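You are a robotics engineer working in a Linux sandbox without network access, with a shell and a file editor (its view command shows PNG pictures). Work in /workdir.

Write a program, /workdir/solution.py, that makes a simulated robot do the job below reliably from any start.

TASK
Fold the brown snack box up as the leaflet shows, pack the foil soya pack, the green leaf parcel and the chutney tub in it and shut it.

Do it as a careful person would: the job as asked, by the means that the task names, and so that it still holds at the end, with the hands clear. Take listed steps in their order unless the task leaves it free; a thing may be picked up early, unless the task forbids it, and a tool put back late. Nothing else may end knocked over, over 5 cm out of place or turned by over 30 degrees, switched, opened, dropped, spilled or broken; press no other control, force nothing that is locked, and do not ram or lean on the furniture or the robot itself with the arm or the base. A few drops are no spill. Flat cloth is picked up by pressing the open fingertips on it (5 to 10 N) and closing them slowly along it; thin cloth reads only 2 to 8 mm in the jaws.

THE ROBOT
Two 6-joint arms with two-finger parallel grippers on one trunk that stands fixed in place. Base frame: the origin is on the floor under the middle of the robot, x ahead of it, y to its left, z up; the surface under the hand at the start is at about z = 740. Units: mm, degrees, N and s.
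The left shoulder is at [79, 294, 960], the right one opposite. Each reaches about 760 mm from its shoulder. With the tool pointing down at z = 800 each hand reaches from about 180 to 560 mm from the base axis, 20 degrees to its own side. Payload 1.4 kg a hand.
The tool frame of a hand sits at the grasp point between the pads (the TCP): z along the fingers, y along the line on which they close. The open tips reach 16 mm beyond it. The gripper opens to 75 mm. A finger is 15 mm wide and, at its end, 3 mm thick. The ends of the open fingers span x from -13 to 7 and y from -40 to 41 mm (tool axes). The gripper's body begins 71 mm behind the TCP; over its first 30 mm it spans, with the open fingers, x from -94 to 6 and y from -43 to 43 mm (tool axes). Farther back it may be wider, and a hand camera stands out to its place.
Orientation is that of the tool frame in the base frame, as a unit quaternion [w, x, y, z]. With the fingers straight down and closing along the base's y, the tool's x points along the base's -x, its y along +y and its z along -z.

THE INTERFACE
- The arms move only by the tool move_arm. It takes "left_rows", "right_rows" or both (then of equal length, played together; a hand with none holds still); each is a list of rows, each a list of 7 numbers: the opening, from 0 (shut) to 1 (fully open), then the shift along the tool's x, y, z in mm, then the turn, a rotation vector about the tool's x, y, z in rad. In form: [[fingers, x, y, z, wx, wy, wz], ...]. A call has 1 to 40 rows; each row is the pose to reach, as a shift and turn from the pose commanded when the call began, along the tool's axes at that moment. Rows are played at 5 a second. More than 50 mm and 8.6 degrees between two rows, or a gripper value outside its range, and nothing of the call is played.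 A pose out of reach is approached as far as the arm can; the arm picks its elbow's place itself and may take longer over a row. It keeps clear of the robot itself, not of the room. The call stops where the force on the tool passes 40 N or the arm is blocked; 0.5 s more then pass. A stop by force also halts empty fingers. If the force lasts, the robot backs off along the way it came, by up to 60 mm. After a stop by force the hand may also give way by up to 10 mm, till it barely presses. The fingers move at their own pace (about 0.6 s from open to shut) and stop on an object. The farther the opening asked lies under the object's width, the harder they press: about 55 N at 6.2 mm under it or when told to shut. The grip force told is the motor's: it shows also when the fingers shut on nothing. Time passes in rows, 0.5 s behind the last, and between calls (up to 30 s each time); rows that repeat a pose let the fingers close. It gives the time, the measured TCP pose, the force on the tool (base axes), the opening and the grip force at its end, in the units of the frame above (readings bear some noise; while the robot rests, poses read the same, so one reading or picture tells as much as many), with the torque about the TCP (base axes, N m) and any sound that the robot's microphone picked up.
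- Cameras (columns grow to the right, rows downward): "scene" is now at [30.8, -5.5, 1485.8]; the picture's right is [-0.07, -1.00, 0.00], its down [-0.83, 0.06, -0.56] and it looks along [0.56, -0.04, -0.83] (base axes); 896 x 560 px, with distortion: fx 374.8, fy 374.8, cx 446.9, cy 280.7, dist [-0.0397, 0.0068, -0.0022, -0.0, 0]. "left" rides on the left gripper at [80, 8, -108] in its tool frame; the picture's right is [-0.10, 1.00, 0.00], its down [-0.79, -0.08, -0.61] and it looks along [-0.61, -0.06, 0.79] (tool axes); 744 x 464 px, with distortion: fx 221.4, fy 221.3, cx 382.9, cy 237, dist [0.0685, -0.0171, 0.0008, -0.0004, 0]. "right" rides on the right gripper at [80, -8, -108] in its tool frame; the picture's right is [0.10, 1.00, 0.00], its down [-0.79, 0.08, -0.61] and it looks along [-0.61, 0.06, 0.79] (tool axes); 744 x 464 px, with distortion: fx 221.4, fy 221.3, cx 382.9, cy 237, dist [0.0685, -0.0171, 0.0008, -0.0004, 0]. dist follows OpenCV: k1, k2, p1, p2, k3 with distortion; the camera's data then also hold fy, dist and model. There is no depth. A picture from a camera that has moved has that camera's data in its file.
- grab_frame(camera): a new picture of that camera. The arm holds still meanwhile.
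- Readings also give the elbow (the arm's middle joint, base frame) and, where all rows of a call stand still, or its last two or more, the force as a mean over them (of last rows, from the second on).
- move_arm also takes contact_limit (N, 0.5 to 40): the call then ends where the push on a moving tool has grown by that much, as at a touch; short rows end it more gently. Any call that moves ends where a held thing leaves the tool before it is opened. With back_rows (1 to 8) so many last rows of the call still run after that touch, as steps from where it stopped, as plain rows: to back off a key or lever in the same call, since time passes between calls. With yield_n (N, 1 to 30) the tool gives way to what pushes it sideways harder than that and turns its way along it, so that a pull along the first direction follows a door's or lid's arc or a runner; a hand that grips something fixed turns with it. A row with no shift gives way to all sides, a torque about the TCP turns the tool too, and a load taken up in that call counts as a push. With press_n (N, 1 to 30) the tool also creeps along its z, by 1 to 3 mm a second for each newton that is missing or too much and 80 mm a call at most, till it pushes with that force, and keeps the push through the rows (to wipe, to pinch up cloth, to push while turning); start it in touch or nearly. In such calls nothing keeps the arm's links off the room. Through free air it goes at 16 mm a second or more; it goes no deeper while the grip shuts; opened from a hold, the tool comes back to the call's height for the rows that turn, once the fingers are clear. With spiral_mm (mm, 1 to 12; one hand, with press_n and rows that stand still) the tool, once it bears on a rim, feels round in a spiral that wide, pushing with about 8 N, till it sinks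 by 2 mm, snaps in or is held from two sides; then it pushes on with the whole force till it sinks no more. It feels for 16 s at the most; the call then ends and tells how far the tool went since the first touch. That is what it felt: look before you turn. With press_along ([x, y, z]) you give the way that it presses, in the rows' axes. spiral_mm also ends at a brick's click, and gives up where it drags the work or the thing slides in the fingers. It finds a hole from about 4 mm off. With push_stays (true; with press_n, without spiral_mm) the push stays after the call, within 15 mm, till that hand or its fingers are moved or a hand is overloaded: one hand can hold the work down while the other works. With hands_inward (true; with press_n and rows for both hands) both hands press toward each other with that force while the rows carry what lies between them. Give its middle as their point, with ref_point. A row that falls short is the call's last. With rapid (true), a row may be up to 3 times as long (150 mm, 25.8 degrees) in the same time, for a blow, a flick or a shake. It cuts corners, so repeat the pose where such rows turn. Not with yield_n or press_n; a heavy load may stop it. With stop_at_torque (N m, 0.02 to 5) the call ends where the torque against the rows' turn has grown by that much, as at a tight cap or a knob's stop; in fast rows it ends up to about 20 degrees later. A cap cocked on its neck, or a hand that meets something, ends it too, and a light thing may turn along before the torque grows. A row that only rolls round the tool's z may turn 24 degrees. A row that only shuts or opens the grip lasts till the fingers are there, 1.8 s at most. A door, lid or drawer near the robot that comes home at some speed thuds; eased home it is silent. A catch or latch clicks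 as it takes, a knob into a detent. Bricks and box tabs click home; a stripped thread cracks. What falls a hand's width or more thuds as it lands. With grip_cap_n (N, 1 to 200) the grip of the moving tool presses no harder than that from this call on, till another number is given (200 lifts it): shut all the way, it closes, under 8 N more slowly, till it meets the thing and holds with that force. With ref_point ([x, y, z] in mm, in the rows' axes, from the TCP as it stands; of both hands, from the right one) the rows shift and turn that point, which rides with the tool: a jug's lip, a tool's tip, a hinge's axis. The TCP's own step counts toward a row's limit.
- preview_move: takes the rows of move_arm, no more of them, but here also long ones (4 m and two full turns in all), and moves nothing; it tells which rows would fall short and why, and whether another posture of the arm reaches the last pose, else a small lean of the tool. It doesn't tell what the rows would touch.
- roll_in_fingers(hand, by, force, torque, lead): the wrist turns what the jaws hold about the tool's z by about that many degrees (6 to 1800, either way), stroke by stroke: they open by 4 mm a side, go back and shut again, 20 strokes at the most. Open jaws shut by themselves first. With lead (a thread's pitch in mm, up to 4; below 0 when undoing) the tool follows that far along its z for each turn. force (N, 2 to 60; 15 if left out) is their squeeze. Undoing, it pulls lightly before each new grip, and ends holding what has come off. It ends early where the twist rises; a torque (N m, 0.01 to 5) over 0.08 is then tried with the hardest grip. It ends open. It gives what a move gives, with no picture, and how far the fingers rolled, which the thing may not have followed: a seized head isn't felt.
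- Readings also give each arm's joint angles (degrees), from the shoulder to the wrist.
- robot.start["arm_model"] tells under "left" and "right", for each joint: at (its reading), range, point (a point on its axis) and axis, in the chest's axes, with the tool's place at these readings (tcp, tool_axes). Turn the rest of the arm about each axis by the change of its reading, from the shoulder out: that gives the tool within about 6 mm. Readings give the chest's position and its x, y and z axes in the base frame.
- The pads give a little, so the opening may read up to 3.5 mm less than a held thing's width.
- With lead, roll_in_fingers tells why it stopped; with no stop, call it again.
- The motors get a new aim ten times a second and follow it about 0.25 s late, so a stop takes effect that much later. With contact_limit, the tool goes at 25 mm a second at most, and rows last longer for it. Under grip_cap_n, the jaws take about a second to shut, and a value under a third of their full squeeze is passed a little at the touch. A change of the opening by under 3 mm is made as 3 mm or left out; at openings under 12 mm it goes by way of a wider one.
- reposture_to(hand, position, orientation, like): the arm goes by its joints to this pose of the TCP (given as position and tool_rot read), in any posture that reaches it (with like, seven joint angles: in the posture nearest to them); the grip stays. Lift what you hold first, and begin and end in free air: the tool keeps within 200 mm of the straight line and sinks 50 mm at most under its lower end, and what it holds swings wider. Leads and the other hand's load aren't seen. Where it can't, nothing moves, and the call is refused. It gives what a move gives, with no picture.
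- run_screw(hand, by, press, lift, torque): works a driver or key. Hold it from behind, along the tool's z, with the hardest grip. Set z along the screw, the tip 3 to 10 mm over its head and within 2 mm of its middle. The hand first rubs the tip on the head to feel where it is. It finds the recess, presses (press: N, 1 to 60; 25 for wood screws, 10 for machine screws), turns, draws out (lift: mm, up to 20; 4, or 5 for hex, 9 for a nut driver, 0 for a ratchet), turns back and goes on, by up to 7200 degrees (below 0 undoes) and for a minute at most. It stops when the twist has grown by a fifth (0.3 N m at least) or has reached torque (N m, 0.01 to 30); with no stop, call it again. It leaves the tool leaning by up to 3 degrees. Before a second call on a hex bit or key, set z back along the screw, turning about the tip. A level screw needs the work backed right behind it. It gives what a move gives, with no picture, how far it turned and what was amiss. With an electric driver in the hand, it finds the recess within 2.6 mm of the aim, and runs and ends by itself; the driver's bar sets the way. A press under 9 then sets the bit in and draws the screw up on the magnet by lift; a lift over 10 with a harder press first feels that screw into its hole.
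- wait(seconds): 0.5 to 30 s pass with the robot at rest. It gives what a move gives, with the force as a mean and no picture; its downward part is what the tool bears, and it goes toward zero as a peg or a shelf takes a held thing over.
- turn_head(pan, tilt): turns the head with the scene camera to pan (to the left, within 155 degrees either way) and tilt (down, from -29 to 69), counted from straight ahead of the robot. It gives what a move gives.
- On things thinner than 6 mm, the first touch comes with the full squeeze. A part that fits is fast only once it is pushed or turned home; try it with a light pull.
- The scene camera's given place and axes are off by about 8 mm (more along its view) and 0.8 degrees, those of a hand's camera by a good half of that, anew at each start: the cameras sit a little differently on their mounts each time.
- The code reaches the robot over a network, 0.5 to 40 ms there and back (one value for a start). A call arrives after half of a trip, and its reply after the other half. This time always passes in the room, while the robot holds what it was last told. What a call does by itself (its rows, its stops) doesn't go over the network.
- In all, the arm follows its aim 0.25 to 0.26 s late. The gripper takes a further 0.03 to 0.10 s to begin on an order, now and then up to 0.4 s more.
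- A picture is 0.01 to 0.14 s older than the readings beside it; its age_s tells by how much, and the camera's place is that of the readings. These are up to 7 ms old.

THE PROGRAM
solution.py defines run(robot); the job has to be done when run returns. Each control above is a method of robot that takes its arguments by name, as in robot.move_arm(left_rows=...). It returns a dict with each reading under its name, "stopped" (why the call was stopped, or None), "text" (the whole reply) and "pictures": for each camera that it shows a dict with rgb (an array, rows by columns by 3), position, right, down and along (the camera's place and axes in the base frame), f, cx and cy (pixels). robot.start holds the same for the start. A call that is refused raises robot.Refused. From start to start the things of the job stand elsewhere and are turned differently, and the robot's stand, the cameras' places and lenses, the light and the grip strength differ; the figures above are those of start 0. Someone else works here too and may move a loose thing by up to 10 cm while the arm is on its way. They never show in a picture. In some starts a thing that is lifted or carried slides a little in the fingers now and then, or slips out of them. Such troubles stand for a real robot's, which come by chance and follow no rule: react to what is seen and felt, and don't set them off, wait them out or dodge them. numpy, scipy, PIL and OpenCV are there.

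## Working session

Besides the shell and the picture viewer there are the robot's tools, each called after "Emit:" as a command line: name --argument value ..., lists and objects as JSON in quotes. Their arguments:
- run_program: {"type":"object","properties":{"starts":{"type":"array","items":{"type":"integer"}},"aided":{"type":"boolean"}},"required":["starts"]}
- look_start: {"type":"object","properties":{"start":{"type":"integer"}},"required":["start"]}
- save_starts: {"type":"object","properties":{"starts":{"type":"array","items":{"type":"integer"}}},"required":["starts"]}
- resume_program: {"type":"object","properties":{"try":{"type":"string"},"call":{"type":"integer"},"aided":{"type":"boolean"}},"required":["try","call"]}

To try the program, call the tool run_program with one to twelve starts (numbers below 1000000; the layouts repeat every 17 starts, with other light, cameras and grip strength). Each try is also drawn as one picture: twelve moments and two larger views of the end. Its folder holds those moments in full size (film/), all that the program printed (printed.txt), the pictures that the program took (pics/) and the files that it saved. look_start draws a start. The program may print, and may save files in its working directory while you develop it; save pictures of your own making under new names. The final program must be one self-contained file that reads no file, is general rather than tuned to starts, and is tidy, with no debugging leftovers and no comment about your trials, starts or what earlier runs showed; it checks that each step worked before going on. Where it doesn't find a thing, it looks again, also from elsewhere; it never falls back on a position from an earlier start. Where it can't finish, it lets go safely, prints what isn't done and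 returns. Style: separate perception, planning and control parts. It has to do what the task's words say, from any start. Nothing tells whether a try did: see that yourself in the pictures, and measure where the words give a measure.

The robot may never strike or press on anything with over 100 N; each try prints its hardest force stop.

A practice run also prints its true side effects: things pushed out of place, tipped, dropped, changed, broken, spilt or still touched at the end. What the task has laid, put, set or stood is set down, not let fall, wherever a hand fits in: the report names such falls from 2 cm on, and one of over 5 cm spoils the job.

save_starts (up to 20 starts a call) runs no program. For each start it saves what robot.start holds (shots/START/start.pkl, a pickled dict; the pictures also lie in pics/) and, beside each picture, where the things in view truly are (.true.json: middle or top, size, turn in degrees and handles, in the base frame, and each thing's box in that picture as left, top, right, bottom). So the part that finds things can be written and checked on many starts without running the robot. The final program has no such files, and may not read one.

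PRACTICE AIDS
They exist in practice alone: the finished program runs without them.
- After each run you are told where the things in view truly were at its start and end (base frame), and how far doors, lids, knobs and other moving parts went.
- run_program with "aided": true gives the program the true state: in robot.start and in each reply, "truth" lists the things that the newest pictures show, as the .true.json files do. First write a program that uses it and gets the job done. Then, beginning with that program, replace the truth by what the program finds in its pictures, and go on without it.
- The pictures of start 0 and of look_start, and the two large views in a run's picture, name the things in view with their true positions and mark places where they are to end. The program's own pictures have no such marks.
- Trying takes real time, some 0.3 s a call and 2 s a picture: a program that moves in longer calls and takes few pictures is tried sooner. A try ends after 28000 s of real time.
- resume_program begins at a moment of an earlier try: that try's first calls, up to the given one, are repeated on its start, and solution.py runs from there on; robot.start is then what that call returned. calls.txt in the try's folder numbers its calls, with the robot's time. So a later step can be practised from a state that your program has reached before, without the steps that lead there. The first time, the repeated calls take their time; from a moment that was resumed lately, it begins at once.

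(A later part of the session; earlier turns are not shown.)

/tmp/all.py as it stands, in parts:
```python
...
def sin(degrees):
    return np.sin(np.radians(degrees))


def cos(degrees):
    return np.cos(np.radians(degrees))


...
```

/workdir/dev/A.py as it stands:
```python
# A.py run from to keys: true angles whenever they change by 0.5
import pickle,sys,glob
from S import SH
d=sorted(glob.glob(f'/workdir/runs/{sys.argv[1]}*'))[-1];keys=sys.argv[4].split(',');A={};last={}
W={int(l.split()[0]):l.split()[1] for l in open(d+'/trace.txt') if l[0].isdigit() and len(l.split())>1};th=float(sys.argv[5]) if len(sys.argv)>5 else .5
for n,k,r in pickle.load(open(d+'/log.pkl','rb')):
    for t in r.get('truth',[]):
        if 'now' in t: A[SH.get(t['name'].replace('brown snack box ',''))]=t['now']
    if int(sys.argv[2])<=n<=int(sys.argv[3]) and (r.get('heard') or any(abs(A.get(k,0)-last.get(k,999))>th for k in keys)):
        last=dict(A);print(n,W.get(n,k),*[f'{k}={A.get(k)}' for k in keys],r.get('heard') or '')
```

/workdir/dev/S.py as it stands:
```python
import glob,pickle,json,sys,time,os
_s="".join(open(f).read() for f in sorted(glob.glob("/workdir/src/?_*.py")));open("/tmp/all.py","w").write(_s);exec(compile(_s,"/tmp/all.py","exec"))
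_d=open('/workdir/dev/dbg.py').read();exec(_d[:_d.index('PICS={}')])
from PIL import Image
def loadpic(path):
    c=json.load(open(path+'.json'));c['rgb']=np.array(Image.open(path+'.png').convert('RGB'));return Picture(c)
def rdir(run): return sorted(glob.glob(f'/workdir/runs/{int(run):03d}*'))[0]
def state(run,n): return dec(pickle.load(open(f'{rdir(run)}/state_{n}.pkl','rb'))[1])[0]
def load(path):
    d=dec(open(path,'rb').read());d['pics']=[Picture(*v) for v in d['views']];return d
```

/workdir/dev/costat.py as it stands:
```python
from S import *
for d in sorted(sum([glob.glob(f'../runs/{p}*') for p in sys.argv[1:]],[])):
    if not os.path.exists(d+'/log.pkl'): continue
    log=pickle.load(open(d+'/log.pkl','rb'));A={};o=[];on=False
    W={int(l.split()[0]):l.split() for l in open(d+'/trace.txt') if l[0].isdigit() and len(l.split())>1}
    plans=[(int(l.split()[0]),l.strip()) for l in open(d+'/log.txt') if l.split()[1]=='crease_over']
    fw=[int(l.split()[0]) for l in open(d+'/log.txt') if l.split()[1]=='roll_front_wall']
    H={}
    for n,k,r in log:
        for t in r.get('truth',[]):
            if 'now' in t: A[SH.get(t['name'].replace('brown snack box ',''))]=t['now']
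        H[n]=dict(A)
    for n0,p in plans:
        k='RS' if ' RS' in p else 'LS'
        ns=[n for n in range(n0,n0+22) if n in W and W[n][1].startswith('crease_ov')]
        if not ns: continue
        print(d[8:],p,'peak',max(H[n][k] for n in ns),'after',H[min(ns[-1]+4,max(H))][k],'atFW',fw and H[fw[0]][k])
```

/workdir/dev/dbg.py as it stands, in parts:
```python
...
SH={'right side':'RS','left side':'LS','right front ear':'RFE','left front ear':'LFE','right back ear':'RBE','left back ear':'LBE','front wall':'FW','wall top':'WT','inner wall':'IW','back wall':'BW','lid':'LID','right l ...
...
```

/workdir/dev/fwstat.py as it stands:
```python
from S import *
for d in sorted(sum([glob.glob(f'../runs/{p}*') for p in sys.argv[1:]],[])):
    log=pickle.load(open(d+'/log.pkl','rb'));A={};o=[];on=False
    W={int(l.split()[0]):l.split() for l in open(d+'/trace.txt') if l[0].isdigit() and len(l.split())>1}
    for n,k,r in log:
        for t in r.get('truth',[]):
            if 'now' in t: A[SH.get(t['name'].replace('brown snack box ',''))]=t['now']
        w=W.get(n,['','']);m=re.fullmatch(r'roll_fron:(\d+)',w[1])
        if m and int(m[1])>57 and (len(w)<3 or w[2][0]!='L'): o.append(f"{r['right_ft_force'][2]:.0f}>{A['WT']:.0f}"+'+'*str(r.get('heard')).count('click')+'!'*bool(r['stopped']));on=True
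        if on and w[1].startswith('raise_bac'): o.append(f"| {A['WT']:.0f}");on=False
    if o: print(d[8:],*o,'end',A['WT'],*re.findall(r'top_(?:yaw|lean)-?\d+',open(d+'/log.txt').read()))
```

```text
truly, at the start (base frame, mm): brown snack box middle [333.0, -147.0, 741.0], turned -175.0 degrees; foil soya pack middle [468.0, 297.0, 750.0], turned -61.0 degrees; brown snack box inside top [333.0, -149.0, 743.0], turned -175.0 degrees; green leaf parcel middle [433.0, 158.0, 750.0], turned -174.0 degrees; chutney tub middle [271.0, 195.0, 750.0], turned -94.0 degrees; brown snack box front wall middle [323.0, -29.0, 741.0], turned to -0.0 degrees (shut 90.0, open 0.0); brown snack box wall top middle [321.0, 1.0, 741.0], turned to -0.0 degrees (shut 90.0, open 0.0); brown snack box right side middle [220.0, -156.0, 741.0], turned to 0.0 degrees (shut 90.0, open 0.0); brown snack box right front ear middle [211.0, -39.0, 741.0], turned to -0.0 degrees (shut 90.0, open 0.0); brown snack box inner wall middle [319.0, 30.0, 741.0], turned to 0.0 degrees (shut 90.0, open 0.0); brown snack box left side middle [446.0, -138.0, 741.0], turned to 0.0 degrees (shut 90.0, open 0.0); brown snack box left front ear middle [436.0, -21.0, 741.0], turned to -0.0 degrees (shut 90.0, open 0.0); brown snack box back wall middle [342.0, -265.0, 741.0], turned to -0.0 degrees (shut 90.0, open 0.0); brown snack box right back ear middle [230.0, -273.0, 741.0], turned to 0.0 degrees (shut 90.0, open 0.0); brown snack box left back ear middle [455.0, -255.0, 741.0], turned to 0.0 degrees (shut 90.0, open 0.0); brown snack box lid middle [351.0, -378.0, 741.0], turned to 0.0 degrees (shut 90.0, open 0.0)
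truly, at the end (base frame, mm): brown snack box back wall middle [385.0, -105.0, 768.0], turned to 87.8 degrees (shut 90.0, open 0.0); brown snack box wall top middle [365.0, 75.0, 795.0], turned to 81.6 degrees (shut 90.0, open 0.0); brown snack box front wall middle [364.0, 79.0, 768.0], turned to 89.5 degrees (shut 90.0, open 0.0); brown snack box inner wall middle [365.0, 72.0, 769.0], turned to 97.5 degrees (shut 90.0, open 0.0); brown snack box lid flap middle [366.0, 67.0, 766.0], turned to 85.4 degrees (shut 90.0, open 0.0)
truly, parts that move: brown snack box front wall turns from 90 (shut) to 0 (open) degrees: -0 at the start, -1.1 to 90.4 on the way, 89.5 at the end; brown snack box wall top turns from 90 (shut) to 0 (open) degrees: -0 at the start, -0.1 to 93.9 on the way, 81.6 at the end; brown snack box right side turns from 90 (shut) to 0 (open) degrees: 0 at the start, 0 to 159.4 on the way, 89.7 at the end; brown snack box right front ear turns from 90 (shut) to 0 (open) degrees: -0 at the start, -68.6 to 162.4 on the way, 89.6 at the end; brown snack box inner wall turns from 90 (shut) to 0 (open) degrees: 0 at the start, 0 to 107.9 on the way, 97.5 at the end; brown snack box left side turns from 90 (shut) to 0 (open) degrees: 0 at the start, 0 to 155.8 on the way, 89.7 at the end; brown snack box left front ear turns from 90 (shut) to 0 (open) degrees: -0 at the start, -57 to 156.2 on the way, 89.6 at the end; brown snack box back wall turns from 90 (shut) to 0 (open) degrees: -0 at the start, -1.6 to 90.5 on the way, 87.8 at the end

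start 38: the program ran to its end; ended at 1643 s after 899 calls; force stops 0; side effects: none; picture: runs/088_start38/film.png
truly, at the start (base frame, mm): brown snack box middle [296.0, -70.0, 741.0], turned -179.0 degrees; foil soya pack middle [253.0, 212.0, 750.0], turned 150.0 degrees; brown snack box inside top [296.0, -72.0, 743.0], turned -179.0 degrees; green leaf parcel middle [410.0, 191.0, 750.0], turned -70.0 degrees; chutney tub middle [598.0, 119.0, 750.0], turned -119.0 degrees; brown snack box right side middle [182.0, -72.0, 741.0], turned to 0.0 degrees (shut 90.0, open 0.0); brown snack box back wall middle [297.0, -189.0, 741.0], turned to -0.0 degrees (shut 90.0, open 0.0); brown snack box front wall middle [294.0, 48.0, 741.0], turned to -0.0 degrees (shut 90.0, open 0.0); brown snack box right back ear middle [184.0, -189.0, 741.0], turned to 0.0 degrees (shut 90.0, open 0.0); brown snack box right front ear middle [181.0, 46.0, 741.0], turned to -0.0 degrees (shut 90.0, open 0.0); brown snack box left side middle [409.0, -69.0, 741.0], turned to 0.0 degrees (shut 90.0, open 0.0); brown snack box wall top middle [294.0, 78.0, 741.0], turned to -0.0 degrees (shut 90.0, open 0.0); brown snack box inner wall middle [293.0, 107.0, 741.0], turned to -0.0 degrees (shut 90.0, open 0.0); brown snack box left back ear middle [410.0, -186.0, 741.0], turned to 0.0 degrees (shut 90.0, open 0.0); brown snack box left front ear middle [407.0, 49.0, 741.0], turned to -0.0 degrees (shut 90.0, open 0.0); brown snack box lid middle [299.0, -302.0, 741.0], turned to 0.0 degrees (shut 90.0, open 0.0)
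truly, at the end (base frame, mm): brown snack box wall top middle [380.0, 160.0, 795.0], turned to 77.3 degrees (shut 90.0, open 0.0); brown snack box front wall middle [380.0, 163.0, 768.0], turned to 89.6 degrees (shut 90.0, open 0.0); brown snack box inner wall middle [380.0, 156.0, 770.0], turned to 101.7 degrees (shut 90.0, open 0.0); brown snack box lid flap middle [380.0, 152.0, 771.0], turned to 86.9 degrees (shut 90.0, open 0.0); brown snack box right side middle [292.0, 73.0, 768.0], turned to 89.4 degrees (shut 90.0, open 0.0); brown snack box right lid wing middle [297.0, 69.0, 773.0], turned to 90.5 degrees (shut 90.0, open 0.0); brown snack box lid middle [379.0, 64.0, 794.0], turned to 92.9 degrees (shut 90.0, open 0.0); cup rack middle [265.0, 835.0, 748.0], turned -90.0 degrees
truly, parts that move: brown snack box right side turns from 90 (shut) to 0 (open) degrees: 0 at the start, 0 to 135.9 on the way, 89.4 at the end; brown snack box back wall turns from 90 (shut) to 0 (open) degrees: -0 at the start, -1.8 to 90.5 on the way, 87.7 at the end; brown snack box front wall turns from 90 (shut) to 0 (open) degrees: -0 at the start, -2.1 to 91 on the way, 89.6 at the end; brown snack box right back ear turns from 90 (shut) to 0 (open) degrees: 0 at the start, -11.6 to 161.9 on the way, 89.8 at the end; brown snack box right front ear turns from 90 (shut) to 0 (open) degrees: -0 at the start, -5.6 to 162 on the way, 89.6 at the end; brown snack box left side turns from 90 (shut) to 0 (open) degrees: 0 at the start, 0 to 159.3 on the way, 91.1 at the end; brown snack box wall top turns from 90 (shut) to 0 (open) degrees: -0 at the start, -0.1 to 80.5 on the way, 77.3 at the end; brown snack box inner wall turns from 90 (shut) to 0 (open) degrees: -0 at the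 start, -0 to 123.6 on the way, 101.7 at the end

start 44: the program ran to its end; ended at 1500 s after 839 calls; force stops 0; side effects: none; picture: runs/088_start44/film.png
truly, at the start (base frame, mm): brown snack box middle [379.0, -263.0, 741.0], turned -179.0 degrees; foil soya pack middle [356.0, 47.0, 750.0], turned -158.0 degrees; brown snack box inside top [379.0, -264.0, 743.0], turned -179.0 degrees; green leaf parcel middle [647.0, 34.0, 750.0], turned 179.0 degrees; chutney tub middle [605.0, -125.0, 750.0], turned -160.0 degrees; brown snack box right side middle [266.0, -265.0, 741.0], turned to -0.0 degrees (shut 90.0, open 0.0); brown snack box inner wall middle [375.0, -85.0, 741.0], turned to -0.0 degrees (shut 90.0, open 0.0); brown snack box right front ear middle [263.0, -147.0, 741.0], turned to -0.0 degrees (shut 90.0, open 0.0); brown snack box front wall middle [376.0, -144.0, 741.0], turned to -0.0 degrees (shut 90.0, open 0.0); brown snack box wall top middle [376.0, -114.0, 741.0], turned to -0.0 degrees (shut 90.0, open 0.0); brown snack box right back ear middle [268.0, -382.0, 741.0], turned to 0.0 degrees (shut 90.0, open 0.0); brown snack box back wall middle [381.0, -381.0, 741.0], turned to -0.0 degrees (shut 90.0, open 0.0); brown snack box left side middle [492.0, -260.0, 741.0], turned to 0.0 degrees (shut 90.0, open 0.0); brown snack box left front ear middle [489.0, -143.0, 741.0], turned to -0.0 degrees (shut 90.0, open 0.0); brown snack box left back ear middle [494.0, -378.0, 741.0], turned to 0.0 degrees (shut 90.0, open 0.0); brown snack box lid middle [383.0, -494.0, 741.0], turned to 0.0 degrees (shut 90.0, open 0.0)
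truly, at the end (base frame, mm): cup rack middle [365.0, 735.0, 748.0], turned -90.0 degrees; brown snack box back wall middle [403.0, -118.0, 768.0], turned to 87.8 degrees (shut 90.0, open 0.0); brown snack box wall top middle [392.0, 63.0, 795.0], turned to 77.8 degrees (shut 90.0, open 0.0); brown snack box front wall middle [391.0, 66.0, 768.0], turned to 89.6 degrees (shut 90.0, open 0.0); brown snack box inner wall middle [392.0, 59.0, 770.0], turned to 101.3 degrees (shut 90.0, open 0.0); brown snack box lid flap middle [392.0, 54.0, 766.0], turned to 85.4 degrees (shut 90.0, open 0.0)
truly, parts that move: brown snack box right side turns from 90 (shut) to 0 (open) degrees: -0 at the start, -0 to 153.6 on the way, 89.6 at the end; brown snack box inner wall turns from 90 (shut) to 0 (open) degrees: -0 at the start, -0 to 108.4 on the way, 101.3 at the end; brown snack box right front ear turns from 90 (shut) to 0 (open) degrees: -0 at the start, -49.8 to 162.2 on the way, 89.6 at the end; brown snack box front wall turns from 90 (shut) to 0 (open) degrees: -0 at the start, -1.1 to 90.4 on the way, 89.6 at the end; brown snack box wall top turns from 90 (shut) to 0 (open) degrees: -0 at the start, -0.1 to 86.8 on the way, 77.8 at the end; brown snack box right back ear turns from 90 (shut) to 0 (open) degrees: 0 at the start, -50.1 to 162.6 on the way, 89.8 at the end; brown snack box back wall turns from 90 (shut) to 0 (open) degrees: -0 at the start, -2 to 90.5 on the way, 87.8 at the end; brown snack box left side turns from 90 (shut) to 0 (open) degrees: 0 at the start, 0 to 156.9 on the way, 90 at the end

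start 48: the program ran to its end; ended at 1496 s after 792 calls; force stops 0; side effects: none; picture: runs/088_start48/film.png
truly, at the start (base frame, mm): brown snack box middle [436.0, -66.0, 741.0], turned -179.0 degrees; foil soya pack middle [714.0, 96.0, 750.0], turned -94.0 degrees; brown snack box inside top [436.0, -67.0, 743.0], turned -179.0 degrees; green leaf parcel middle [485.0, 243.0, 750.0], turned -139.0 degrees; chutney tub middle [588.0, 93.0, 750.0], turned -145.0 degrees; brown snack box right front ear middle [320.0, 49.0, 741.0], turned to -0.0 degrees (shut 90.0, open 0.0); brown snack box inner wall middle [432.0, 112.0, 741.0], turned to -0.0 degrees (shut 90.0, open 0.0); brown snack box right side middle [323.0, -68.0, 741.0], turned to 0.0 degrees (shut 90.0, open 0.0); brown snack box right back ear middle [326.0, -186.0, 741.0], turned to 0.0 degrees (shut 90.0, open 0.0); brown snack box wall top middle [432.0, 83.0, 741.0], turned to -0.0 degrees (shut 90.0, open 0.0); brown snack box front wall middle [433.0, 53.0, 741.0], turned to -0.0 degrees (shut 90.0, open 0.0); brown snack box back wall middle [439.0, -184.0, 741.0], turned to -0.0 degrees (shut 90.0, open 0.0); brown snack box right lid wing middle [340.0, -303.0, 741.0], turned to 0.0 degrees (shut 90.0, open 0.0); brown snack box lid middle [442.0, -297.0, 741.0], turned to 0.0 degrees (shut 90.0, open 0.0); brown snack box left front ear middle [546.0, 55.0, 741.0], turned to -0.0 degrees (shut 90.0, open 0.0); brown snack box left back ear middle [552.0, -180.0, 741.0], turned to 0.0 degrees (shut 90.0, open 0.0)
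truly, at the end (base frame, mm): brown snack box back wall middle [406.0, -116.0, 768.0], turned to 87.8 degrees (shut 90.0, open 0.0); brown snack box wall top middle [406.0, 65.0, 795.0], turned to 80.2 degrees (shut 90.0, open 0.0); brown snack box front wall middle [406.0, 69.0, 768.0], turned to 89.6 degrees (shut 90.0, open 0.0); cup rack middle [415.0, 785.0, 748.0], turned -90.0 degrees; brown snack box inner wall middle [406.0, 62.0, 770.0], turned to 98.9 degrees (shut 90.0, open 0.0); brown snack box lid flap middle [406.0, 57.0, 766.0], turned to 85.4 degrees (shut 90.0, open 0.0)
truly, parts that move: brown snack box right front ear turns from 90 (shut) to 0 (open) degrees: -0 at the start, -48.6 to 163.4 on the way, 89.6 at the end; brown snack box inner wall turns from 90 (shut) to 0 (open) degrees: -0 at the start, -0 to 108.7 on the way, 98.9 at the end; brown snack box right side turns from 90 (shut) to 0 (open) degrees: 0 at the start, 0 to 153.3 on the way, 89.7 at the end; brown snack box right back ear turns from 90 (shut) to 0 (open) degrees: 0 at the start, -49 to 162.5 on the way, 89.8 at the end; brown snack box wall top turns from 90 (shut) to 0 (open) degrees: -0 at the start, -0.1 to 91.4 on the way, 80.2 at the end; brown snack box front wall turns from 90 (shut) to 0 (open) degrees: -0 at the start, -1.1 to 90.4 on the way, 89.6 at the end; brown snack box back wall turns from 90 (shut) to 0 (open) degrees: -0 at the start, -2.2 to 90.5 on the way, 87.8 at the end; brown snack box right lid wing turns from 90 (shut) to 0 (open) degrees: 0 at the start, 0 to 152.9 on the way, 90.8 at the end

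start 42: the program ran to its end; ended at 1523 s after 895 calls; force stops 0; side effects: none; picture: runs/088_start42/film.png
truly, at the start (base frame, mm): brown snack box middle [531.0, -222.0, 741.0], turned 171.0 degrees; foil soya pack middle [488.0, 217.0, 750.0], turned 140.0 degrees; brown snack box inside top [531.0, -224.0, 743.0], turned 171.0 degrees; green leaf parcel middle [473.0, 99.0, 750.0], turned 20.0 degrees; chutney tub middle [680.0, 16.0, 750.0], turned -6.0 degrees; brown snack box right side middle [419.0, -205.0, 741.0], turned to 0.0 degrees (shut 90.0, open 0.0); brown snack box right front ear middle [438.0, -89.0, 741.0], turned to -0.0 degrees (shut 90.0, open 0.0); brown snack box right back ear middle [401.0, -321.0, 741.0], turned to 0.0 degrees (shut 90.0, open 0.0); brown snack box front wall middle [549.0, -106.0, 741.0], turned to -0.0 degrees (shut 90.0, open 0.0); brown snack box back wall middle [513.0, -339.0, 741.0], turned to -0.0 degrees (shut 90.0, open 0.0); brown snack box wall top middle [554.0, -76.0, 741.0], turned to -0.0 degrees (shut 90.0, open 0.0); brown snack box inner wall middle [559.0, -47.0, 741.0], turned to -0.0 degrees (shut 90.0, open 0.0); brown snack box right lid wing middle [393.0, -438.0, 741.0], turned to 0.0 degrees (shut 90.0, open 0.0); brown snack box left side middle [643.0, -240.0, 741.0], turned to 0.0 degrees (shut 90.0, open 0.0); brown snack box lid middle [495.0, -451.0, 741.0], turned to 0.0 degrees (shut 90.0, open 0.0); brown snack box left front ear middle [661.0, -124.0, 741.0], turned to -0.0 degrees (shut 90.0, open 0.0)
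truly, at the end (base frame, mm): brown snack box back wall middle [410.0, -96.0, 768.0], turned to 87.8 degrees (shut 90.0, open 0.0); cup rack middle [415.0, 785.0, 748.0], turned -90.0 degrees; brown snack box wall top middle [400.0, 85.0, 795.0], turned to 80.0 degrees (shut 90.0, open 0.0); brown snack box front wall middle [400.0, 89.0, 768.0], turned to 89.6 degrees (shut 90.0, open 0.0); brown snack box inner wall middle [400.0, 82.0, 770.0], turned to 99.1 degrees (shut 90.0, open 0.0)
truly, parts that move: brown snack box right side turns from 90 (shut) to 0 (open) degrees: 0 at the start, 0 to 153.3 on the way, 89.7 at the end; brown snack box right front ear turns from 90 (shut) to 0 (open) degrees: -0 at the start, -48.6 to 162.8 on the way, 89.6 at the end; brown snack box right back ear turns from 90 (shut) to 0 (open) degrees: 0 at the start, -49 to 162.5 on the way, 89.8 at the end; brown snack box front wall turns from 90 (shut) to 0 (open) degrees: -0 at the start, -1.6 to 90.4 on the way, 89.6 at the end; brown snack box back wall turns from 90 (shut) to 0 (open) degrees: -0 at the start, -2.2 to 90.5 on the way, 87.8 at the end; brown snack box wall top turns from 90 (shut) to 0 (open) degrees: -0 at the start, -0.2 to 94.8 on the way, 80 at the end; brown snack box inner wall turns from 90 (shut) to 0 (open) degrees: -0 at the start, -0 to 110 on the way, 99.1 at the end; brown snack box right lid wing turns from 90 (shut) to 0 (open) degrees: 0 at the start, 0 to 152.4 on the way, 90.5 at the end

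start 46: the program ran to its end; ended at 1299 s after 706 calls; force stops 0; side effects: none; picture: runs/088_start46/film.png
truly, at the start (base frame, mm): brown snack box middle [428.0, -80.0, 741.0], turned -160.0 degrees; foil soya pack middle [350.0, 213.0, 750.0], turned 130.0 degrees; brown snack box inside top [429.0, -82.0, 743.0], turned -160.0 degrees; green leaf parcel middle [532.0, 286.0, 750.0], turned 82.0 degrees; chutney tub middle [564.0, 158.0, 750.0], turned -69.0 degrees; brown snack box right front ear middle [281.0, -9.0, 741.0], turned to -0.0 degrees (shut 90.0, open 0.0); brown snack box right side middle [322.0, -119.0, 741.0], turned to 0.0 degrees (shut 90.0, open 0.0); brown snack box inner wall middle [366.0, 86.0, 741.0], turned to -0.0 degrees (shut 90.0, open 0.0); brown snack box wall top middle [377.0, 59.0, 741.0], turned to -0.0 degrees (shut 90.0, open 0.0); brown snack box front wall middle [387.0, 31.0, 741.0], turned to -0.0 degrees (shut 90.0, open 0.0); brown snack box right back ear middle [363.0, -230.0, 741.0], turned to 0.0 degrees (shut 90.0, open 0.0); brown snack box left front ear middle [493.0, 69.0, 741.0], turned to -0.0 degrees (shut 90.0, open 0.0); brown snack box back wall middle [469.0, -191.0, 741.0], turned to -0.0 degrees (shut 90.0, open 0.0); brown snack box left side middle [534.0, -41.0, 741.0], turned to 0.0 degrees (shut 90.0, open 0.0); brown snack box right lid wing middle [413.0, -336.0, 741.0], turned to 0.0 degrees (shut 90.0, open 0.0); brown snack box left back ear middle [575.0, -151.0, 741.0], turned to 0.0 degrees (shut 90.0, open 0.0)
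truly, at the end (base frame, mm): brown snack box wall top middle [371.0, 77.0, 795.0], turned to 82.6 degrees (shut 90.0, open 0.0); brown snack box front wall middle [370.0, 81.0, 768.0], turned to 89.5 degrees (shut 90.0, open 0.0); brown snack box inner wall middle [371.0, 74.0, 769.0], turned to 96.5 degrees (shut 90.0, open 0.0); brown snack box back wall middle [388.0, -103.0, 768.0], turned to 87.6 degrees (shut 90.0, open 0.0); brown snack box lid flap middle [372.0, 69.0, 772.0], turned to 87.2 degrees (shut 90.0, open 0.0)
truly, parts that move: brown snack box right front ear turns from 90 (shut) to 0 (open) degrees: -0 at the start, -54.3 to 162.6 on the way, 89.6 at the end; brown snack box right side turns from 90 (shut) to 0 (open) degrees: 0 at the start, 0 to 154.9 on the way, 89.3 at the end; brown snack box inner wall turns from 90 (shut) to 0 (open) degrees: -0 at the start, -0 to 104.7 on the way, 96.5 at the end; brown snack box wall top turns from 90 (shut) to 0 (open) degrees: -0 at the start, -0.1 to 96.6 on the way, 82.6 at the end; brown snack box front wall turns from 90 (shut) to 0 (open) degrees: -0 at the start, -0.7 to 90.4 on the way, 89.5 at the end; brown snack box right back ear turns from 90 (shut) to 0 (open) degrees: 0 at the start, -54.7 to 162.8 on the way, 89.6 at the end; brown snack box left front ear turns from 90 (shut) to 0 (open) degrees: -0 at the start, -53.2 to 152.5 on the way, 89.6 at the end; brown snack box back wall turns from 90 (shut) to 0 (open) degrees: -0 at the start, -1.4 to 90.5 on the way, 87.6 at the end
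```

```bash
cd /workdir/dev; python M.py 088 | cut -c1-700; python fwstat.py 088
```

```text
start22 v11,11 as <66 moved chutney tub> <66 INT chutney tub has moved> as p24 p65 c91 s p21 p48 p71 c95 c95 s e90 s e90 s e89 s e89 s 441:FW <477 roll_fron:62 row 3 (left ): held thing left tool>++88 BW27 s w91 s w91 w60 pk pk [701 locate [ 3.1 2.1 -0.9] err [ 7.3 1.5 -0. ]] pk 742:SH86,93 777 DONE t=1383 @(391,-13,741,5,t0) WT=84 IW=96
start25 v11,11 as as 122:rk as p(P28)10 p(P28)17 p28 p60 c86 s p6 p28 p59 c93 s c88 s e89 e91 e91 e92 s 484:FW38/67 538:FW90 598:FW90 646:FW90 703:FW89 753 FAILED Failed('the front wall does not lock') [] t=1360 @(406,-22,741,-25,t0) WT=70 IW=109 tub(505,192,750,t0) soya(501,259,750,t0) leaf(378,239,750,t0)
start29 v11,11 as p6 p24 p <130 pry:21 row 14 (left ): 40 N >INT38 p72 c94 s p22 p39 p71 c94 s c95 c96 e88 e90 s(P22) e83 s e91 s 447:FW <477 roll_fron:56 row 2 (left ): held thing left tool>88 497:FW <517 roll_fron:49 row 3 (left ): held thing left tool>89 547:FW <585 roll_fron:52/release:3 row 3 (left ): held thing left tool>89 613:FW89 661:FW89 708 FAILED Failed('the front wall does not lock') [] t=1398 @(408,-57,741,-27,t0) LBE=85 WT=70 IW=109 tub(459,258,750,t0) soya(358,221,750,t0) leaf(542,292,750,t0)
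start30 v11,11 as as as p23 p69 c92 s p15 p26 p48 p73 c93 s e92 s e91 s e90 e91 s 444:FW <473 roll_fron:51 left row 1 (row 1: arm can't take that pose from this posture; short by 0.0 mm a> <474 roll_fron:51 row 9 (right ): 42 N >INT <480 back_out row 1 (left ): held thing left tool>89 490:FW++89 BW15 s w91 s w94 w62 pk pk pk 785:SH86,93 820 DONE t=1490 @(391,-11,741,5,t0) WT=84 IW=96 FL=85
start37 v11,11 as 79:rk as p(P27)12 p(P28)20 p33 p65 c91 s p <216 pry:21 row 13 (right ): blocked ( on something outside)>19 p <233 pry:21 row 13 (right ): blocked ( on something outside)>36 p69 c96 s e87 s e91 s e88 e92 s 468:FW++89 BW15 s w90 s w94 w61 pk pk [703 locate [ 7.9 0. -0.9] err [ 7.6 -2.6 -1. ]] pk <728 moved chutney tub> <728 INT chutney tub has moved> pk 762:SH88,90 805 DONE t=1503 @(411,-10,741,1,t0) FL=85
start38 v11,11 as as as p24 p40 p70 c84 s p17 p33 p53 p69 c <277 crease_ov:11 row 20 (right ): blocked ( on something outside)>79 c <288 crease_ov:10 row 16 (right ): blocked ( on something outside)> <289 crease_ov:11 row 23 (right ): blocked>INT80 s c94 e88 e91 e91 e91 s 473:FW(P34) <512 roll_fron:62 row 4 (left ): held thing left tool>++78/89 BW27 s(P25) w91 s w82/72 w60 s 705:FW(P22)++90 pk pk pk s 859:SH86,92 899 DONE t=1643 @(384,62,741,0,t0)
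start42 v11,10 as as 107:rk 124:rk as p-4 p14 p27 p63 c92 p <256 pry:21 row 13 (right ): blocked ( on something outside)>23 p59 c95 s e88 s e90 s e89 e91 s 496:FW <536 roll_fron:58 row 6 (left ): held thing left tool>89 555:FW++89 BW24 w90 s w94 w60 pk pk pk 851:SH88,91 895 DONE t=1523 @(402,-15,741,3,t0) WT=80 IW=99 FL=85
start44 v11,11 as as [85 locate unseen err [ 3. -0.9 -0.2]] as(P21) p16 p32 p70 c93 s p4 p21 p37 p70 c93 s e89 s e90 s e85 e92 s 485:FW++88 BW28 s w91 s w94 w60 pk pk pk 796:SH87,92 839 DONE t=1499 @(389,-20,741,2,t0) FL=85
start45 v11,11 as 89:rk as 132:rk 149:rk 166:rk 183:rk 200:rk 217:rk 229:rk 246:rk 263:rk 280 FAILED Failed('the green leaf parcel cannot be put aside') [] t=370 @(469,-288,741,19,t0) tub(384,237,750,t0) soya(496,241,750,t0) leaf(335,201,750,t0)
start46 v11,11 as p23 p40 p69 c93 s p25 p57 c91 e88 s e90 s e87 e92 s 374:FW++89 BW15 s w0/-14 s [522 RW=0/-14] w94 w61 pk pk pk 663:SH86,92 706 DONE t=1299 @(384,0,741,6,t0) WT=83 IW=96
start48 v11,11 as 87:rk 104:rk 116:rk as p <172 pry:21 row 14 (right ): blocked ( on something outside)>4 p <189 pry:21 row 13 (right ): blocked ( on something outside)>8 p <206 pry:21 row 13 (right ): blocked>27 p <223 pry:21 row 13 (right ): blocked>70 c93 s p8 p28 p38 p68 c91 s e89 s e91 s e91 e92 s 506:FW++89 BW27 w88 s w94 w60 pk pk pk 756:SH86,93 792 DONE t=1496 @(405,-15,741,0,t0) WT=80 IW=99 FL=85
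start50 v11,11 as p21 p37 p72 c92 s p15 p <178 pry:21 row 14 (right ): blocked>31 p68 c96 s e89 s e90 s e90 s e90 s 422:FW++88 BW15 s w89 s w94 w62 pk [619 locate [-4.5 1.2 0.5] err [-6.5 -2.4 0.5]] pk pk <666 moved chutney tub> <666 INT chutney tub has moved> pk 701:SH86,93 740 DONE t=1382 @(390,-11,741,5,t0) WT=82 IW=98 FL=85
088_start22 5>69 15>69 21>69 26>69 30>70 5>89++! -1>92 | 91 end 83.6 top_yaw-26 top_lean20
088_start25 3>83 12>83 17>83 23>83 25>83 28>83 -2>83 5>70 14>70 20>70 25>70 27>70 31>70 33>70 -1>70 6>69 16>69 21>70 25>70 27>70 31>70 32>70 -3>69 5>70 16>70 20>70 25>70 27>70 32>70 33>70 -2>69 3>70 15>70 20>70 25>70 27>70 30>70 32>70 -2>69 end 69.5 top_yaw-26 top_lean22 top_yaw-26 top_lean22 top_yaw-26 top_lean22 top_yaw-26 top_lean22 top_yaw-26 top_lean22
088_start29 6>69 15>70 20>70 25>70 28>70 30>70 34>70 -2>69 5>70 16>70 20>70 23>70 27>70 30>70 32>70 -2>69 4>69 14>69 20>70 25>70 27>70 31>70 33>70 -1>69 6>70 16>70 21>70 26>70 29>70 30>70 32>70 -2>70 5>69 16>69 21>70 26>70 28>70 31>70 33>70 -1>69 end 69.5 top_yaw-26 top_lean22 top_yaw206 top_lean18 top_yaw206 top_lean17 top_yaw206 top_lean18 top_yaw206 top_lean18
088_start30 5>81 -2>81 | 81 end 83.5 top_yaw-26 top_lean22 top_yaw-26 top_lean22
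088_start37 4>76 14>80++ -2>80 | 80 end 78.5 top_yaw-26 top_lean22
088_start38 6>60 1>61! 23>80++ -2>80 | 79 end 77.3 top_yaw206 top_lean22 top_yaw206
088_start42 2>70! 15>70 21>70 25>70 27>70 29>70 30>70 -2>69 4>79 14>80++ -2>80 | 80 end 80.0 top_yaw-26 top_lean21 top_yaw-26 top_lean22
088_start44 7>75 17>80++ -1>80 | 80 end 77.8 top_yaw-26 top_lean20
088_start46 5>80++ -1>80 | 80 end 82.6 top_yaw-26 top_lean16
088_start48 5>77 14>80++ -3>80 | 80 end 80.2 top_yaw-26 top_lean21
088_start50 6>81++ -2>81 | 81 end 81.6 top_yaw-26 top_lean19
```

```bash
cd /workdir/dev; cat > tab.py <<'E'
# tab.py run from to
from S import *
d=sorted(glob.glob(f'/workdir/runs/{sys.argv[1]}*'))[-1];A={};last=None
W={int(l.split()[0]):l.split()[1] for l in open(d+'/trace.txt') if l[0].isdigit() and len(l.split())>1}
for n,k,r in pickle.load(open(d+'/log.pkl','rb')):
    for t in r.get('truth',[]):
        if 'now' in t: A[SH.get(t['name'].replace('brown snack box ',''))]=t['now']
    if int(sys.argv[2])<=n<=int(sys.argv[3]) and 'left_gripper_width' in r:
        f,w,i=A['FW'],A['WT'],A['IW'];cur=(f,w,i,round(r['left_gripper_width']*2),r['left_grip_force']>10)
        if cur!=last and f+w+i>200: print(n,W.get(n,k)[9:],f,w,i,'x %.2f z %.2f'%(-53*cos(f)-7*cos(f+w)-54*cos(f+w+i),1.5+53*sin(f)+7*sin(f+w)+54*sin(f+w+i)),'w',r['left_gripper_width'],'g',r['left_grip_force'],'Fz',round(r['right_ft_force'][2]),r.get('heard') or '')
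        last=cur
E
python tab.py 088_start25 484 600; echo; python tab.py 088_start29 447 497; echo; python tab.py 088_start22 441 490; echo; python tab.py 088_start46 374 420;echo;  python tab.py 088_start37 468 520; echo; python tab.py 088_start38 473 520
```

```text
506 :45 88.9 96.4 63.6 x 25.39 z 3.46 w 65.4 g 2.7 Fz 22 
507 :46 88.9 96.4 63.6 x 25.39 z 3.46 w 65.0 g 2.1 Fz 22 
508 :49 88.9 96.0 64.0 x 25.40 z 3.51 w 45.2 g 0.8 Fz 22 
509 :49 88.9 95.8 64.0 x 25.57 z 3.61 w 30.0 g 0.5 Fz 22 
510 :50 88.8 81.1 86.2 x 18.75 z 3.30 w 16.7 g 53.0 Fz 23 
511 :51 88.8 82.9 83.1 x 19.97 z 3.39 w 19.0 g 4.2 Fz 22 
513 :52/release:3 88.8 82.9 83.2 x 19.88 z 3.36 w 19.0 g 4.6 Fz -2 
515 :55/reach 88.8 82.8 83.2 x 19.97 z 3.40 w 19.0 g 4.6 Fz 0 
516 :56 88.8 82.8 83.3 x 19.88 z 3.38 w 19.0 g 4.2 Fz 2 
520 :57/settle 88.8 82.8 83.4 x 19.79 z 3.35 w 19.0 g 4.0 Fz 0 
521 :58 88.8 82.7 83.4 x 19.88 z 3.39 w 19.0 g 4.2 Fz 3 
523 :62 88.8 82.8 83.4 x 19.79 z 3.35 w 19.0 g 4.4 Fz 17 
524 :62 88.8 82.8 83.3 x 19.88 z 3.38 w 19.0 g 4.1 Fz 23 
525 :62 88.8 82.9 83.2 x 19.88 z 3.36 w 19.0 g 4.4 Fz 25 
526 :62 88.8 83.0 83.1 x 19.89 z 3.35 w 19.0 g 4.6 Fz 28 
527 :63 88.8 82.9 83.2 x 19.88 z 3.36 w 19.0 g 4.4 Fz -2 
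528 :64/release:2 87.9 80.9 68.7 x 33.94 z 10.28 w 39.9 g 0.6 Fz -2 
568 :45 86.3 64.2 55.7 x 51.12 z 34.00 w 45.2 g 0.6 Fz 21 
569 :46 86.4 64.3 55.7 x 51.15 z 33.81 w 45.2 g 1.6 Fz 21 
570 :49 88.1 76.4 76.3 x 31.33 z 9.20 w 45.2 g 2.2 Fz 20 
571 :49 88.4 77.6 80.9 x 26.50 z 6.50 w 30.8 g 1.2 Fz 19 
572 :50 89.9 70.5 109.6 x 6.50 z 2.85 w 8.7 g 53.1 Fz 21 
573 :51 89.9 69.5 109.0 x 7.97 z 2.98 w 10.3 g 4.2 Fz 20 
583 :62 89.9 69.5 108.9 x 8.06 z 2.99 w 10.3 g 3.5 Fz 25 
584 :62 89.9 69.6 108.9 x 7.97 z 2.97 w 10.3 g 3.3 Fz 27 
587 :63 89.9 69.5 109.0 x 7.97 z 2.98 w 10.3 g 3.8 Fz -1 
588 :64/release:2 89.8 69.5 109.0 x 7.97 z 3.00 w 40.3 g 0.1 Fz -2 
590 h 89.8 69.5 109.0 x 7.97 z 3.00 w 74.9 g 0.0 Fz -3 
591 h 89.8 69.5 108.9 x 8.06 z 3.00 w 74.9 g 0.0 Fz -2 
599 :37/reach 89.8 69.5 108.9 x 8.06 z 3.00 w 44.8 g 0.0 Fz 0 

467 :45 88.9 97.1 62.6 x 25.65 z 3.48 w 65.1 g 2.4 Fz 22 
468 :46 88.9 97.0 62.8 x 25.56 z 3.46 w 65.1 g 2.5 Fz 22 
469 :49 88.9 96.1 63.9 x 25.40 z 3.50 w 45.3 g 0.1 Fz 21 
470 :49 88.9 96.1 63.7 x 25.57 z 3.57 w 30.4 g 0.6 Fz 22 
471 :50 89.9 71.1 109.1 x 6.43 z 2.78 w 8.6 g 57.2 Fz 22 
472 :51 89.9 69.5 109.0 x 7.97 z 2.98 w 10.1 g 4.5 Fz 22 
476 :55/reach 89.9 69.5 109.1 x 7.87 z 2.98 w 10.1 g 4.1 Fz 0 
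477 :56 89.9 69.4 109.1 x 7.96 z 3.00 w 9.9 g 3.9 Fz 0 
480 :62 89.9 69.5 109.1 x 7.87 z 2.98 w 9.9 g 4.0 Fz 15 
484 :62 89.9 69.5 109.0 x 7.97 z 2.98 w 9.9 g 4.3 Fz 30 
485 :62 89.9 69.6 109.0 x 7.88 z 2.97 w 9.9 g 4.0 Fz 34 
486 :63 89.9 69.4 109.2 x 7.87 z 2.99 w 9.9 g 4.3 Fz -2 
487 :64/release:2 89.9 69.5 109.1 x 7.87 z 2.98 w 40.0 g 0.0 Fz -3 
488 :64/release:3 89.8 69.5 109.1 x 7.87 z 3.00 w 40.0 g 0.1 Fz -1 
489 h 89.8 69.5 109.1 x 7.87 z 3.00 w 75.0 g 0.1 Fz -1 

461 :45 88.8 89.3 73.7 x 22.75 z 3.42 w 65.3 g 2.6 Fz 22 
462 :46 88.8 89.2 73.8 x 22.75 z 3.43 w 65.2 g 2.3 Fz 22 
463 :49 88.8 88.9 74.2 x 22.66 z 3.44 w 45.4 g 1.0 Fz 21 
464 :49 88.8 88.8 74.1 x 22.84 z 3.51 w 30.4 g 0.1 Fz 22 
465 :50 89.9 71.3 108.9 x 6.44 z 2.76 w 8.4 g 50.6 Fz 22 
466 :51 89.9 69.4 109.1 x 7.96 z 3.00 w 10.1 g 5.1 Fz 22 
468 :52/release:3 89.9 69.4 109.2 x 7.87 z 2.99 w 10.1 g 5.0 Fz -1 
471 :56 89.9 69.4 109.3 x 7.77 z 2.99 w 10.0 g 4.7 Fz 1 
476 :62 89.9 69.5 109.3 x 7.69 z 2.98 w 10.0 g 4.3 Fz 30 
477 :62 89.5 89.4 91.1 x 6.54 z 0.63 w 9.5 g 2.3 Fz 5 click, click
478 :62 89.8 91.3 89.2 x 6.53 z 0.37 w 9.6 g 2.7 Fz 34 
479 :63 89.5 92.0 88.4 x 6.63 z 0.31 w 9.5 g 2.1 Fz -1 
480 :64/release:2 89.5 90.7 88.6 x 7.67 z 0.49 w 39.6 g 0.2 Fz -2 
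482 h 89.5 90.7 88.6 x 7.67 z 0.49 w 74.5 g 0.1 Fz 0 

402 :45 88.9 96.6 63.3 x 25.48 z 3.47 w 65.2 g 2.5 Fz 21 
403 :46 88.9 96.5 63.5 x 25.39 z 3.45 w 65.2 g 2.5 Fz 18 
404 :49 88.9 95.7 64.6 x 25.14 z 3.45 w 45.4 g 0.7 Fz 18 
405 :49 88.9 95.2 65.1 x 25.14 z 3.51 w 30.4 g 0.2 Fz 19 
406 :50 89.7 75.6 104.7 x 6.49 z 2.28 w 8.5 g 56.9 Fz 20 
407 :51 89.7 78.4 101.4 x 7.04 z 1.94 w 9.8 g 3.0 Fz 19 
408 :52/release:2 89.7 79.1 100.9 x 6.87 z 1.86 w 9.8 g 2.7 Fz 2 
409 :52/release:3 89.7 79.1 100.8 x 6.97 z 1.86 w 9.8 g 2.5 Fz -2 
411 :55/reach 89.7 79.3 100.7 x 6.88 z 1.84 w 9.8 g 2.7 Fz -1 
413 :58 89.6 80.2 99.9 x 6.80 z 1.74 w 9.6 g 2.3 Fz 5 click, click
415 :64/release:2 89.6 80.2 98.9 x 7.74 z 1.75 w 39.8 g 0.1 Fz -1 
416 :64/release:3 89.6 80.2 98.9 x 7.74 z 1.75 w 39.6 g 0.0 Fz -1 
420 h 89.6 80.2 98.9 x 7.74 z 1.75 w 74.5 g 0.1 Fz 0 

497 :45 88.8 87.9 75.7 x 22.21 z 3.42 w 65.4 g 2.1 Fz 24 
499 :49 88.8 87.7 75.9 x 22.20 z 3.44 w 45.2 g 0.7 Fz 23 
500 :49 88.8 87.3 75.6 x 22.83 z 3.70 w 30.4 g 0.5 Fz 22 
501 :50 89.9 70.4 109.7 x 6.50 z 2.86 w 8.4 g 53.2 Fz 24 
502 :51 89.9 71.8 108.3 x 6.55 z 2.70 w 8.7 g 24.5 Fz 24 
503 :51 89.8 72.4 106.6 x 7.61 z 2.65 w 10.3 g 2.3 Fz 24 
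504 :52/release:2 89.8 73.4 105.6 x 7.65 z 2.53 w 10.3 g 1.7 Fz 0 
505 :52/release:3 89.8 73.4 105.5 x 7.74 z 2.54 w 10.3 g 1.9 Fz -2 
507 :55/reach 89.7 73.5 105.4 x 7.74 z 2.54 w 10.3 g 2.5 Fz 0 
512 :57/settle 89.7 73.6 105.4 x 7.65 z 2.52 w 10.3 g 1.9 Fz 0 
514 :58 89.7 75.9 103.1 x 7.73 z 2.25 w 10.3 g 2.5 Fz 4 
515 :62 89.6 80.4 99.0 x 7.47 z 1.72 w 9.9 g 1.7 Fz 14 click, click
517 :64/release:2 89.6 80.3 98.8 x 7.75 z 1.74 w 39.9 g 0.1 Fz -2 
519 h 89.6 80.3 98.8 x 7.75 z 1.74 w 74.9 g 0.1 Fz -2 

498 :45 88.7 20.9 91.2 x 51.63 z 41.90 w 65.3 g 1.8 Fz 23 
499 :46 90.5 46.5 123.6 x 14.40 z 6.00 w 65.3 g 1.8 Fz 23 
500 :49 90.4 45.3 122.6 x 16.33 z 6.51 w 45.6 g 0.5 Fz 22 
501 :49 90.3 43.8 122.1 x 18.03 z 7.08 w 30.6 g 0.7 Fz 22 
502 :50 90.6 56.6 122.7 x 6.53 z 4.29 w 8.2 g 59.3 Fz 22 
503 :51 90.5 58.3 120.4 x 7.20 z 4.13 w 9.9 g 3.8 Fz 22 
504 :52/release:2 90.5 59.0 119.8 x 7.15 z 4.05 w 9.9 g 4.3 Fz 1 
505 :52/release:3 90.5 59.1 119.7 x 7.16 z 4.04 w 9.9 g 4.0 Fz -1 
507 :55/reach 90.5 59.3 119.6 x 7.08 z 4.02 w 9.9 g 4.0 Fz 0 
511 :58 90.5 59.5 119.4 x 7.09 z 4.00 w 9.9 g 4.0 Fz 6 
512 :62 90.4 61.1 118.5 x 6.52 z 3.84 w 9.5 g 2.3 Fz 1 
513 :62 90.3 64.2 115.5 x 6.60 z 3.51 w 9.5 g 2.1 Fz 18 
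514 :62 90.2 80.5 99.9 x 6.53 z 1.63 w 9.5 g 2.8 Fz 23 click, click
515 :63 89.7 80.5 99.9 x 6.53 z 1.69 w 9.5 g 2.7 Fz -2 
516 :64/release:2 89.6 79.1 100.0 x 7.72 z 1.88 w 39.4 g 0.0 Fz 0 
518 h 89.6 79.1 100.0 x 7.72 z 1.88 w 75.1 g 0.0 Fz -1 
```

```bash
cd /workdir/dev; bash L 088_start45; python A.py 088_start38 470 499 RS,LS,RFE,LFE,FW,WT,IW 1; bash L 088_start38 473 474; python costat.py 088 | cut -c1-130; python prystat.py 088 | cut -c1-200 | head -70
```

```text
/workdir/runs/088_start45
57 ready views 11 11 G [ 3.7 -8.1  0.2] leaflet [ 738. -282.   -1.  437.]
57 set_aside x500 left flip0 soya(503,138,22) y243 P0  loc [ 1.6  1.8 -0.1] err [ 3.   0.3 -0.7] => (469,-288,19)
89 rake right roll90 lean32 swing14 tub(619,26,0) P2  => (469,-288,19)
101 set_aside x380 left flip0 lean-32 tub(613,62,0) y241 P5  loc [-0.8  0.   0. ] err [ 0.5 -2.1 -0.2] => (469,-288,19)
132 rake right roll-90 lean28 swing-6 veer-6 leaf(660,-145,-60) P2  => (469,-288,19)
149 rake right roll90 lean30 swing9 leaf(645,-94,-65) P1  => (469,-288,19)
166 rake right roll90 swing10 leaf(614,-45,-66) P1  => (469,-288,19)
183 rake right roll90 leaf(581,0,-64) P0  => (469,-288,19)
200 rake left roll90 leaf(551,46,-64) P0  => (469,-288,19)
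217 rake left roll-90 veer20 leaf(515,98,-63) P3  => (469,-288,19)
229 rake left roll90 swing-26 veer65 leaf(464,135,-64) P10  => (469,-288,19)
246 rake right roll-90 veer52 leaf(415,118,-55) P8  => (469,-288,19)
263 rake right roll0 swing-5 veer45 leaf(371,151,-52) P8  => (469,-288,19)
280 FAILED Failed('the green leaf parcel cannot be put aside') []
280 end t=370 cpu=34 @(469,-288,741,19,t0) tub(384,237,750,t0) soya(496,241,750,t0) leaf(335,201,750,t0)
470 reposture_to RS=79.2 LS=91.8 RFE=90.2 LFE=89.0 FW=-0.0 WT=-0.1 IW=0.1 
494 roll_fron:40/take_hold:5 RS=79.1 LS=90.4 RFE=90.2 LFE=89.0 FW=0.0 WT=-0.1 IW=0.1 
495 roll_fron:42 RS=79.0 LS=82.1 RFE=90.2 LFE=89.0 FW=0.5 WT=-0.1 IW=0.1 
497 roll_fron:44 RS=79.0 LS=91.7 RFE=90.2 LFE=89.0 FW=16.0 WT=8.5 IW=7.4 
498 roll_fron:45 RS=80.7 LS=89.9 RFE=89.3 LFE=90.7 FW=88.7 WT=20.9 IW=91.2 
499 roll_fron:46 RS=87.3 LS=89.9 RFE=89.8 LFE=90.1 FW=90.5 WT=46.5 IW=123.6 
/workdir/runs/088_start38
473   look (378,-21,-14) RS=78
473 roll_front_wall tilt-23 along50 side_yaw90 top_yaw206 top_turn-6 top_tilt15 top_lean22 top_along-62 P34 OA:0 stand:1 leaflet:4
088_start22 136 crease_over right yaw90 LS P0 peak 153.0 after 91.4 atFW 91.9
088_start22 205 crease_over right yaw-90 tilt-6 RS P2 peak 159.3 after 95.0 atFW 84.7
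088_start22 222 crease_over right yaw90 LS P0 peak 160.4 after 96.1 atFW 91.9
088_start25 220 crease_over right yaw-90 tilt-25 lean34 RS P15 peak 144.0 after 85.1 atFW 85.4
088_start25 299 crease_over right yaw90 LS P0 peak 157.9 after 94.3 atFW 91.9
088_start25 326 crease_over right yaw-90 lean34 RS P9 peak 146.3 after 86.2 atFW 85.4
088_start29 155 crease_over left yaw90 tilt25 along-24 RS P10 peak 155.7 after 93.0 atFW 84.5
088_start29 227 crease_over right yaw90 tilt-8 LS P2 peak 159.3 after 95.3 atFW 91.8
088_start29 255 crease_over right yaw-90 tilt-7 along4 RS P2 peak 159.6 after 95.3 atFW 84.5
088_start29 267 crease_over right yaw90 along-3 LS P2 peak 162.1 after 97.0 atFW 91.8
088_start30 162 crease_over right yaw90 LS P1 peak 156.2 after 93.3 atFW 91.8
088_start30 241 crease_over left yaw90 tilt20 along-3 RS P6 peak 154.9 after 92.5 atFW 85.6
088_start37 180 crease_over right yaw-90 tilt-25 lean34 RS P15 peak 151.8 after 90.6 atFW 85.3
088_start37 256 crease_over right yaw90 LS P0 peak 161.6 after 96.8 atFW 91.6
088_start38 183 crease_over right yaw90 tilt-7 lean35 LS P9 peak 144.7 after 85.4 atFW 91.8
088_start38 270 crease_over right yaw90 tilt-16 along18 RS P8 peak 132.9 after 107.4 atFW 79.2
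088_start38 284 crease_over right yaw90 tilt-4 along25 lean37 RS P8 peak 109.1 after 107.4 atFW 79.2
088_start38 319 crease_over right yaw90 LS P0 peak 159.3 after 95.3 atFW 91.8
088_start42 235 crease_over right yaw-90 tilt-25 RS P8 peak 153.3 after 91.5 atFW 85.7
088_start42 278 crease_over right yaw90 LS P1 peak 159.2 after 95.2 atFW 91.6
088_start44 184 crease_over right yaw90 tilt-6 LS P2 peak 156.9 after 93.8 atFW 89.5
088_start44 274 crease_over left yaw90 tilt24 along-13 RS P8 peak 153.6 after 91.6 atFW 84.6
088_start46 116 crease_over left yaw90 tilt25 along-16 RS P9 peak 154.9 after 92.4 atFW 85.6
088_start46 179 crease_over right yaw90 tilt-6 LS P2 peak 154.6 after 92.4 atFW 90.1
088_start48 229 crease_over right yaw90 along-3 LS P2 peak 157.3 after 93.9 atFW 91.8
088_start48 328 crease_over left yaw90 tilt17 along4 RS P6 peak 153.3 after 91.5 atFW 85.6
088_start50 127 crease_over right yaw90 tilt-6 LS P2 peak 155.8 after 93.1 atFW 86.7
088_start50 196 crease_over right yaw-90 tilt-8 along5 RS P3 peak 159.4 after 95.3 atFW 84.9
LS r -90 37:t0d3l45 T0.8,-0.7 w62 g15 w27>19 | 48:t20d3l45 T0.7,-0.4 w67 g13 w17>4 | 48:t15d2l45 T0.7,-0.3 w67 g13 w11>8
LS r 90 22:t0d3l45 T0.6,-0.8 w66 g14 w50>24 | 25:t5d3l45 T0.5,-0.7 w68 g14 w12>6 | 25:t0d2l45 T0.5,-0.8 w70 g13 w56>28 | 29:t0d3l45 T0.5,-0.8 w65 g13 w46>22 | 30:t4d3l45 T0.5,-0.6 w66 g15 w53>23 | 38:
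RS l 90 29:t25d3l45 T0.5,-0.3 w64 g12 w6>6 | 29:t25d2l45 T0.4,-0.3 w65 g12 w49>24 | 30:t11d3l34 T0.5,-0.1 w65 g8 w49>15 | 44:t23d3l45 T0.6,-0.1 w67 g9 w5>4 | 44:t25d2l45 T0.3,-0.2 w65 g9 w49>21 | 46:t
RS r -90 22:t-7d3l45 T0.6,-0.3 w64 g10 w49>21 | 42:t-25d3l41 T-0.3,-0.9 w72 g10 w16>-4 | 42:t-25d2l41 T0.3,-0.6 w68 g12 w49>14 | 50:t-9d3l39 T0.6,-0.3 w63 g7 w53>15
RS r 90 25:t-21d3l24 T0.5,-0.5 w64 g9 w60>10 | 37:t-25d3l30 T0.6,-0.4 w68 g8 w60>12 | 38:t-25d3l38 T0.5,-0.6 w66 g8 w56>17
```

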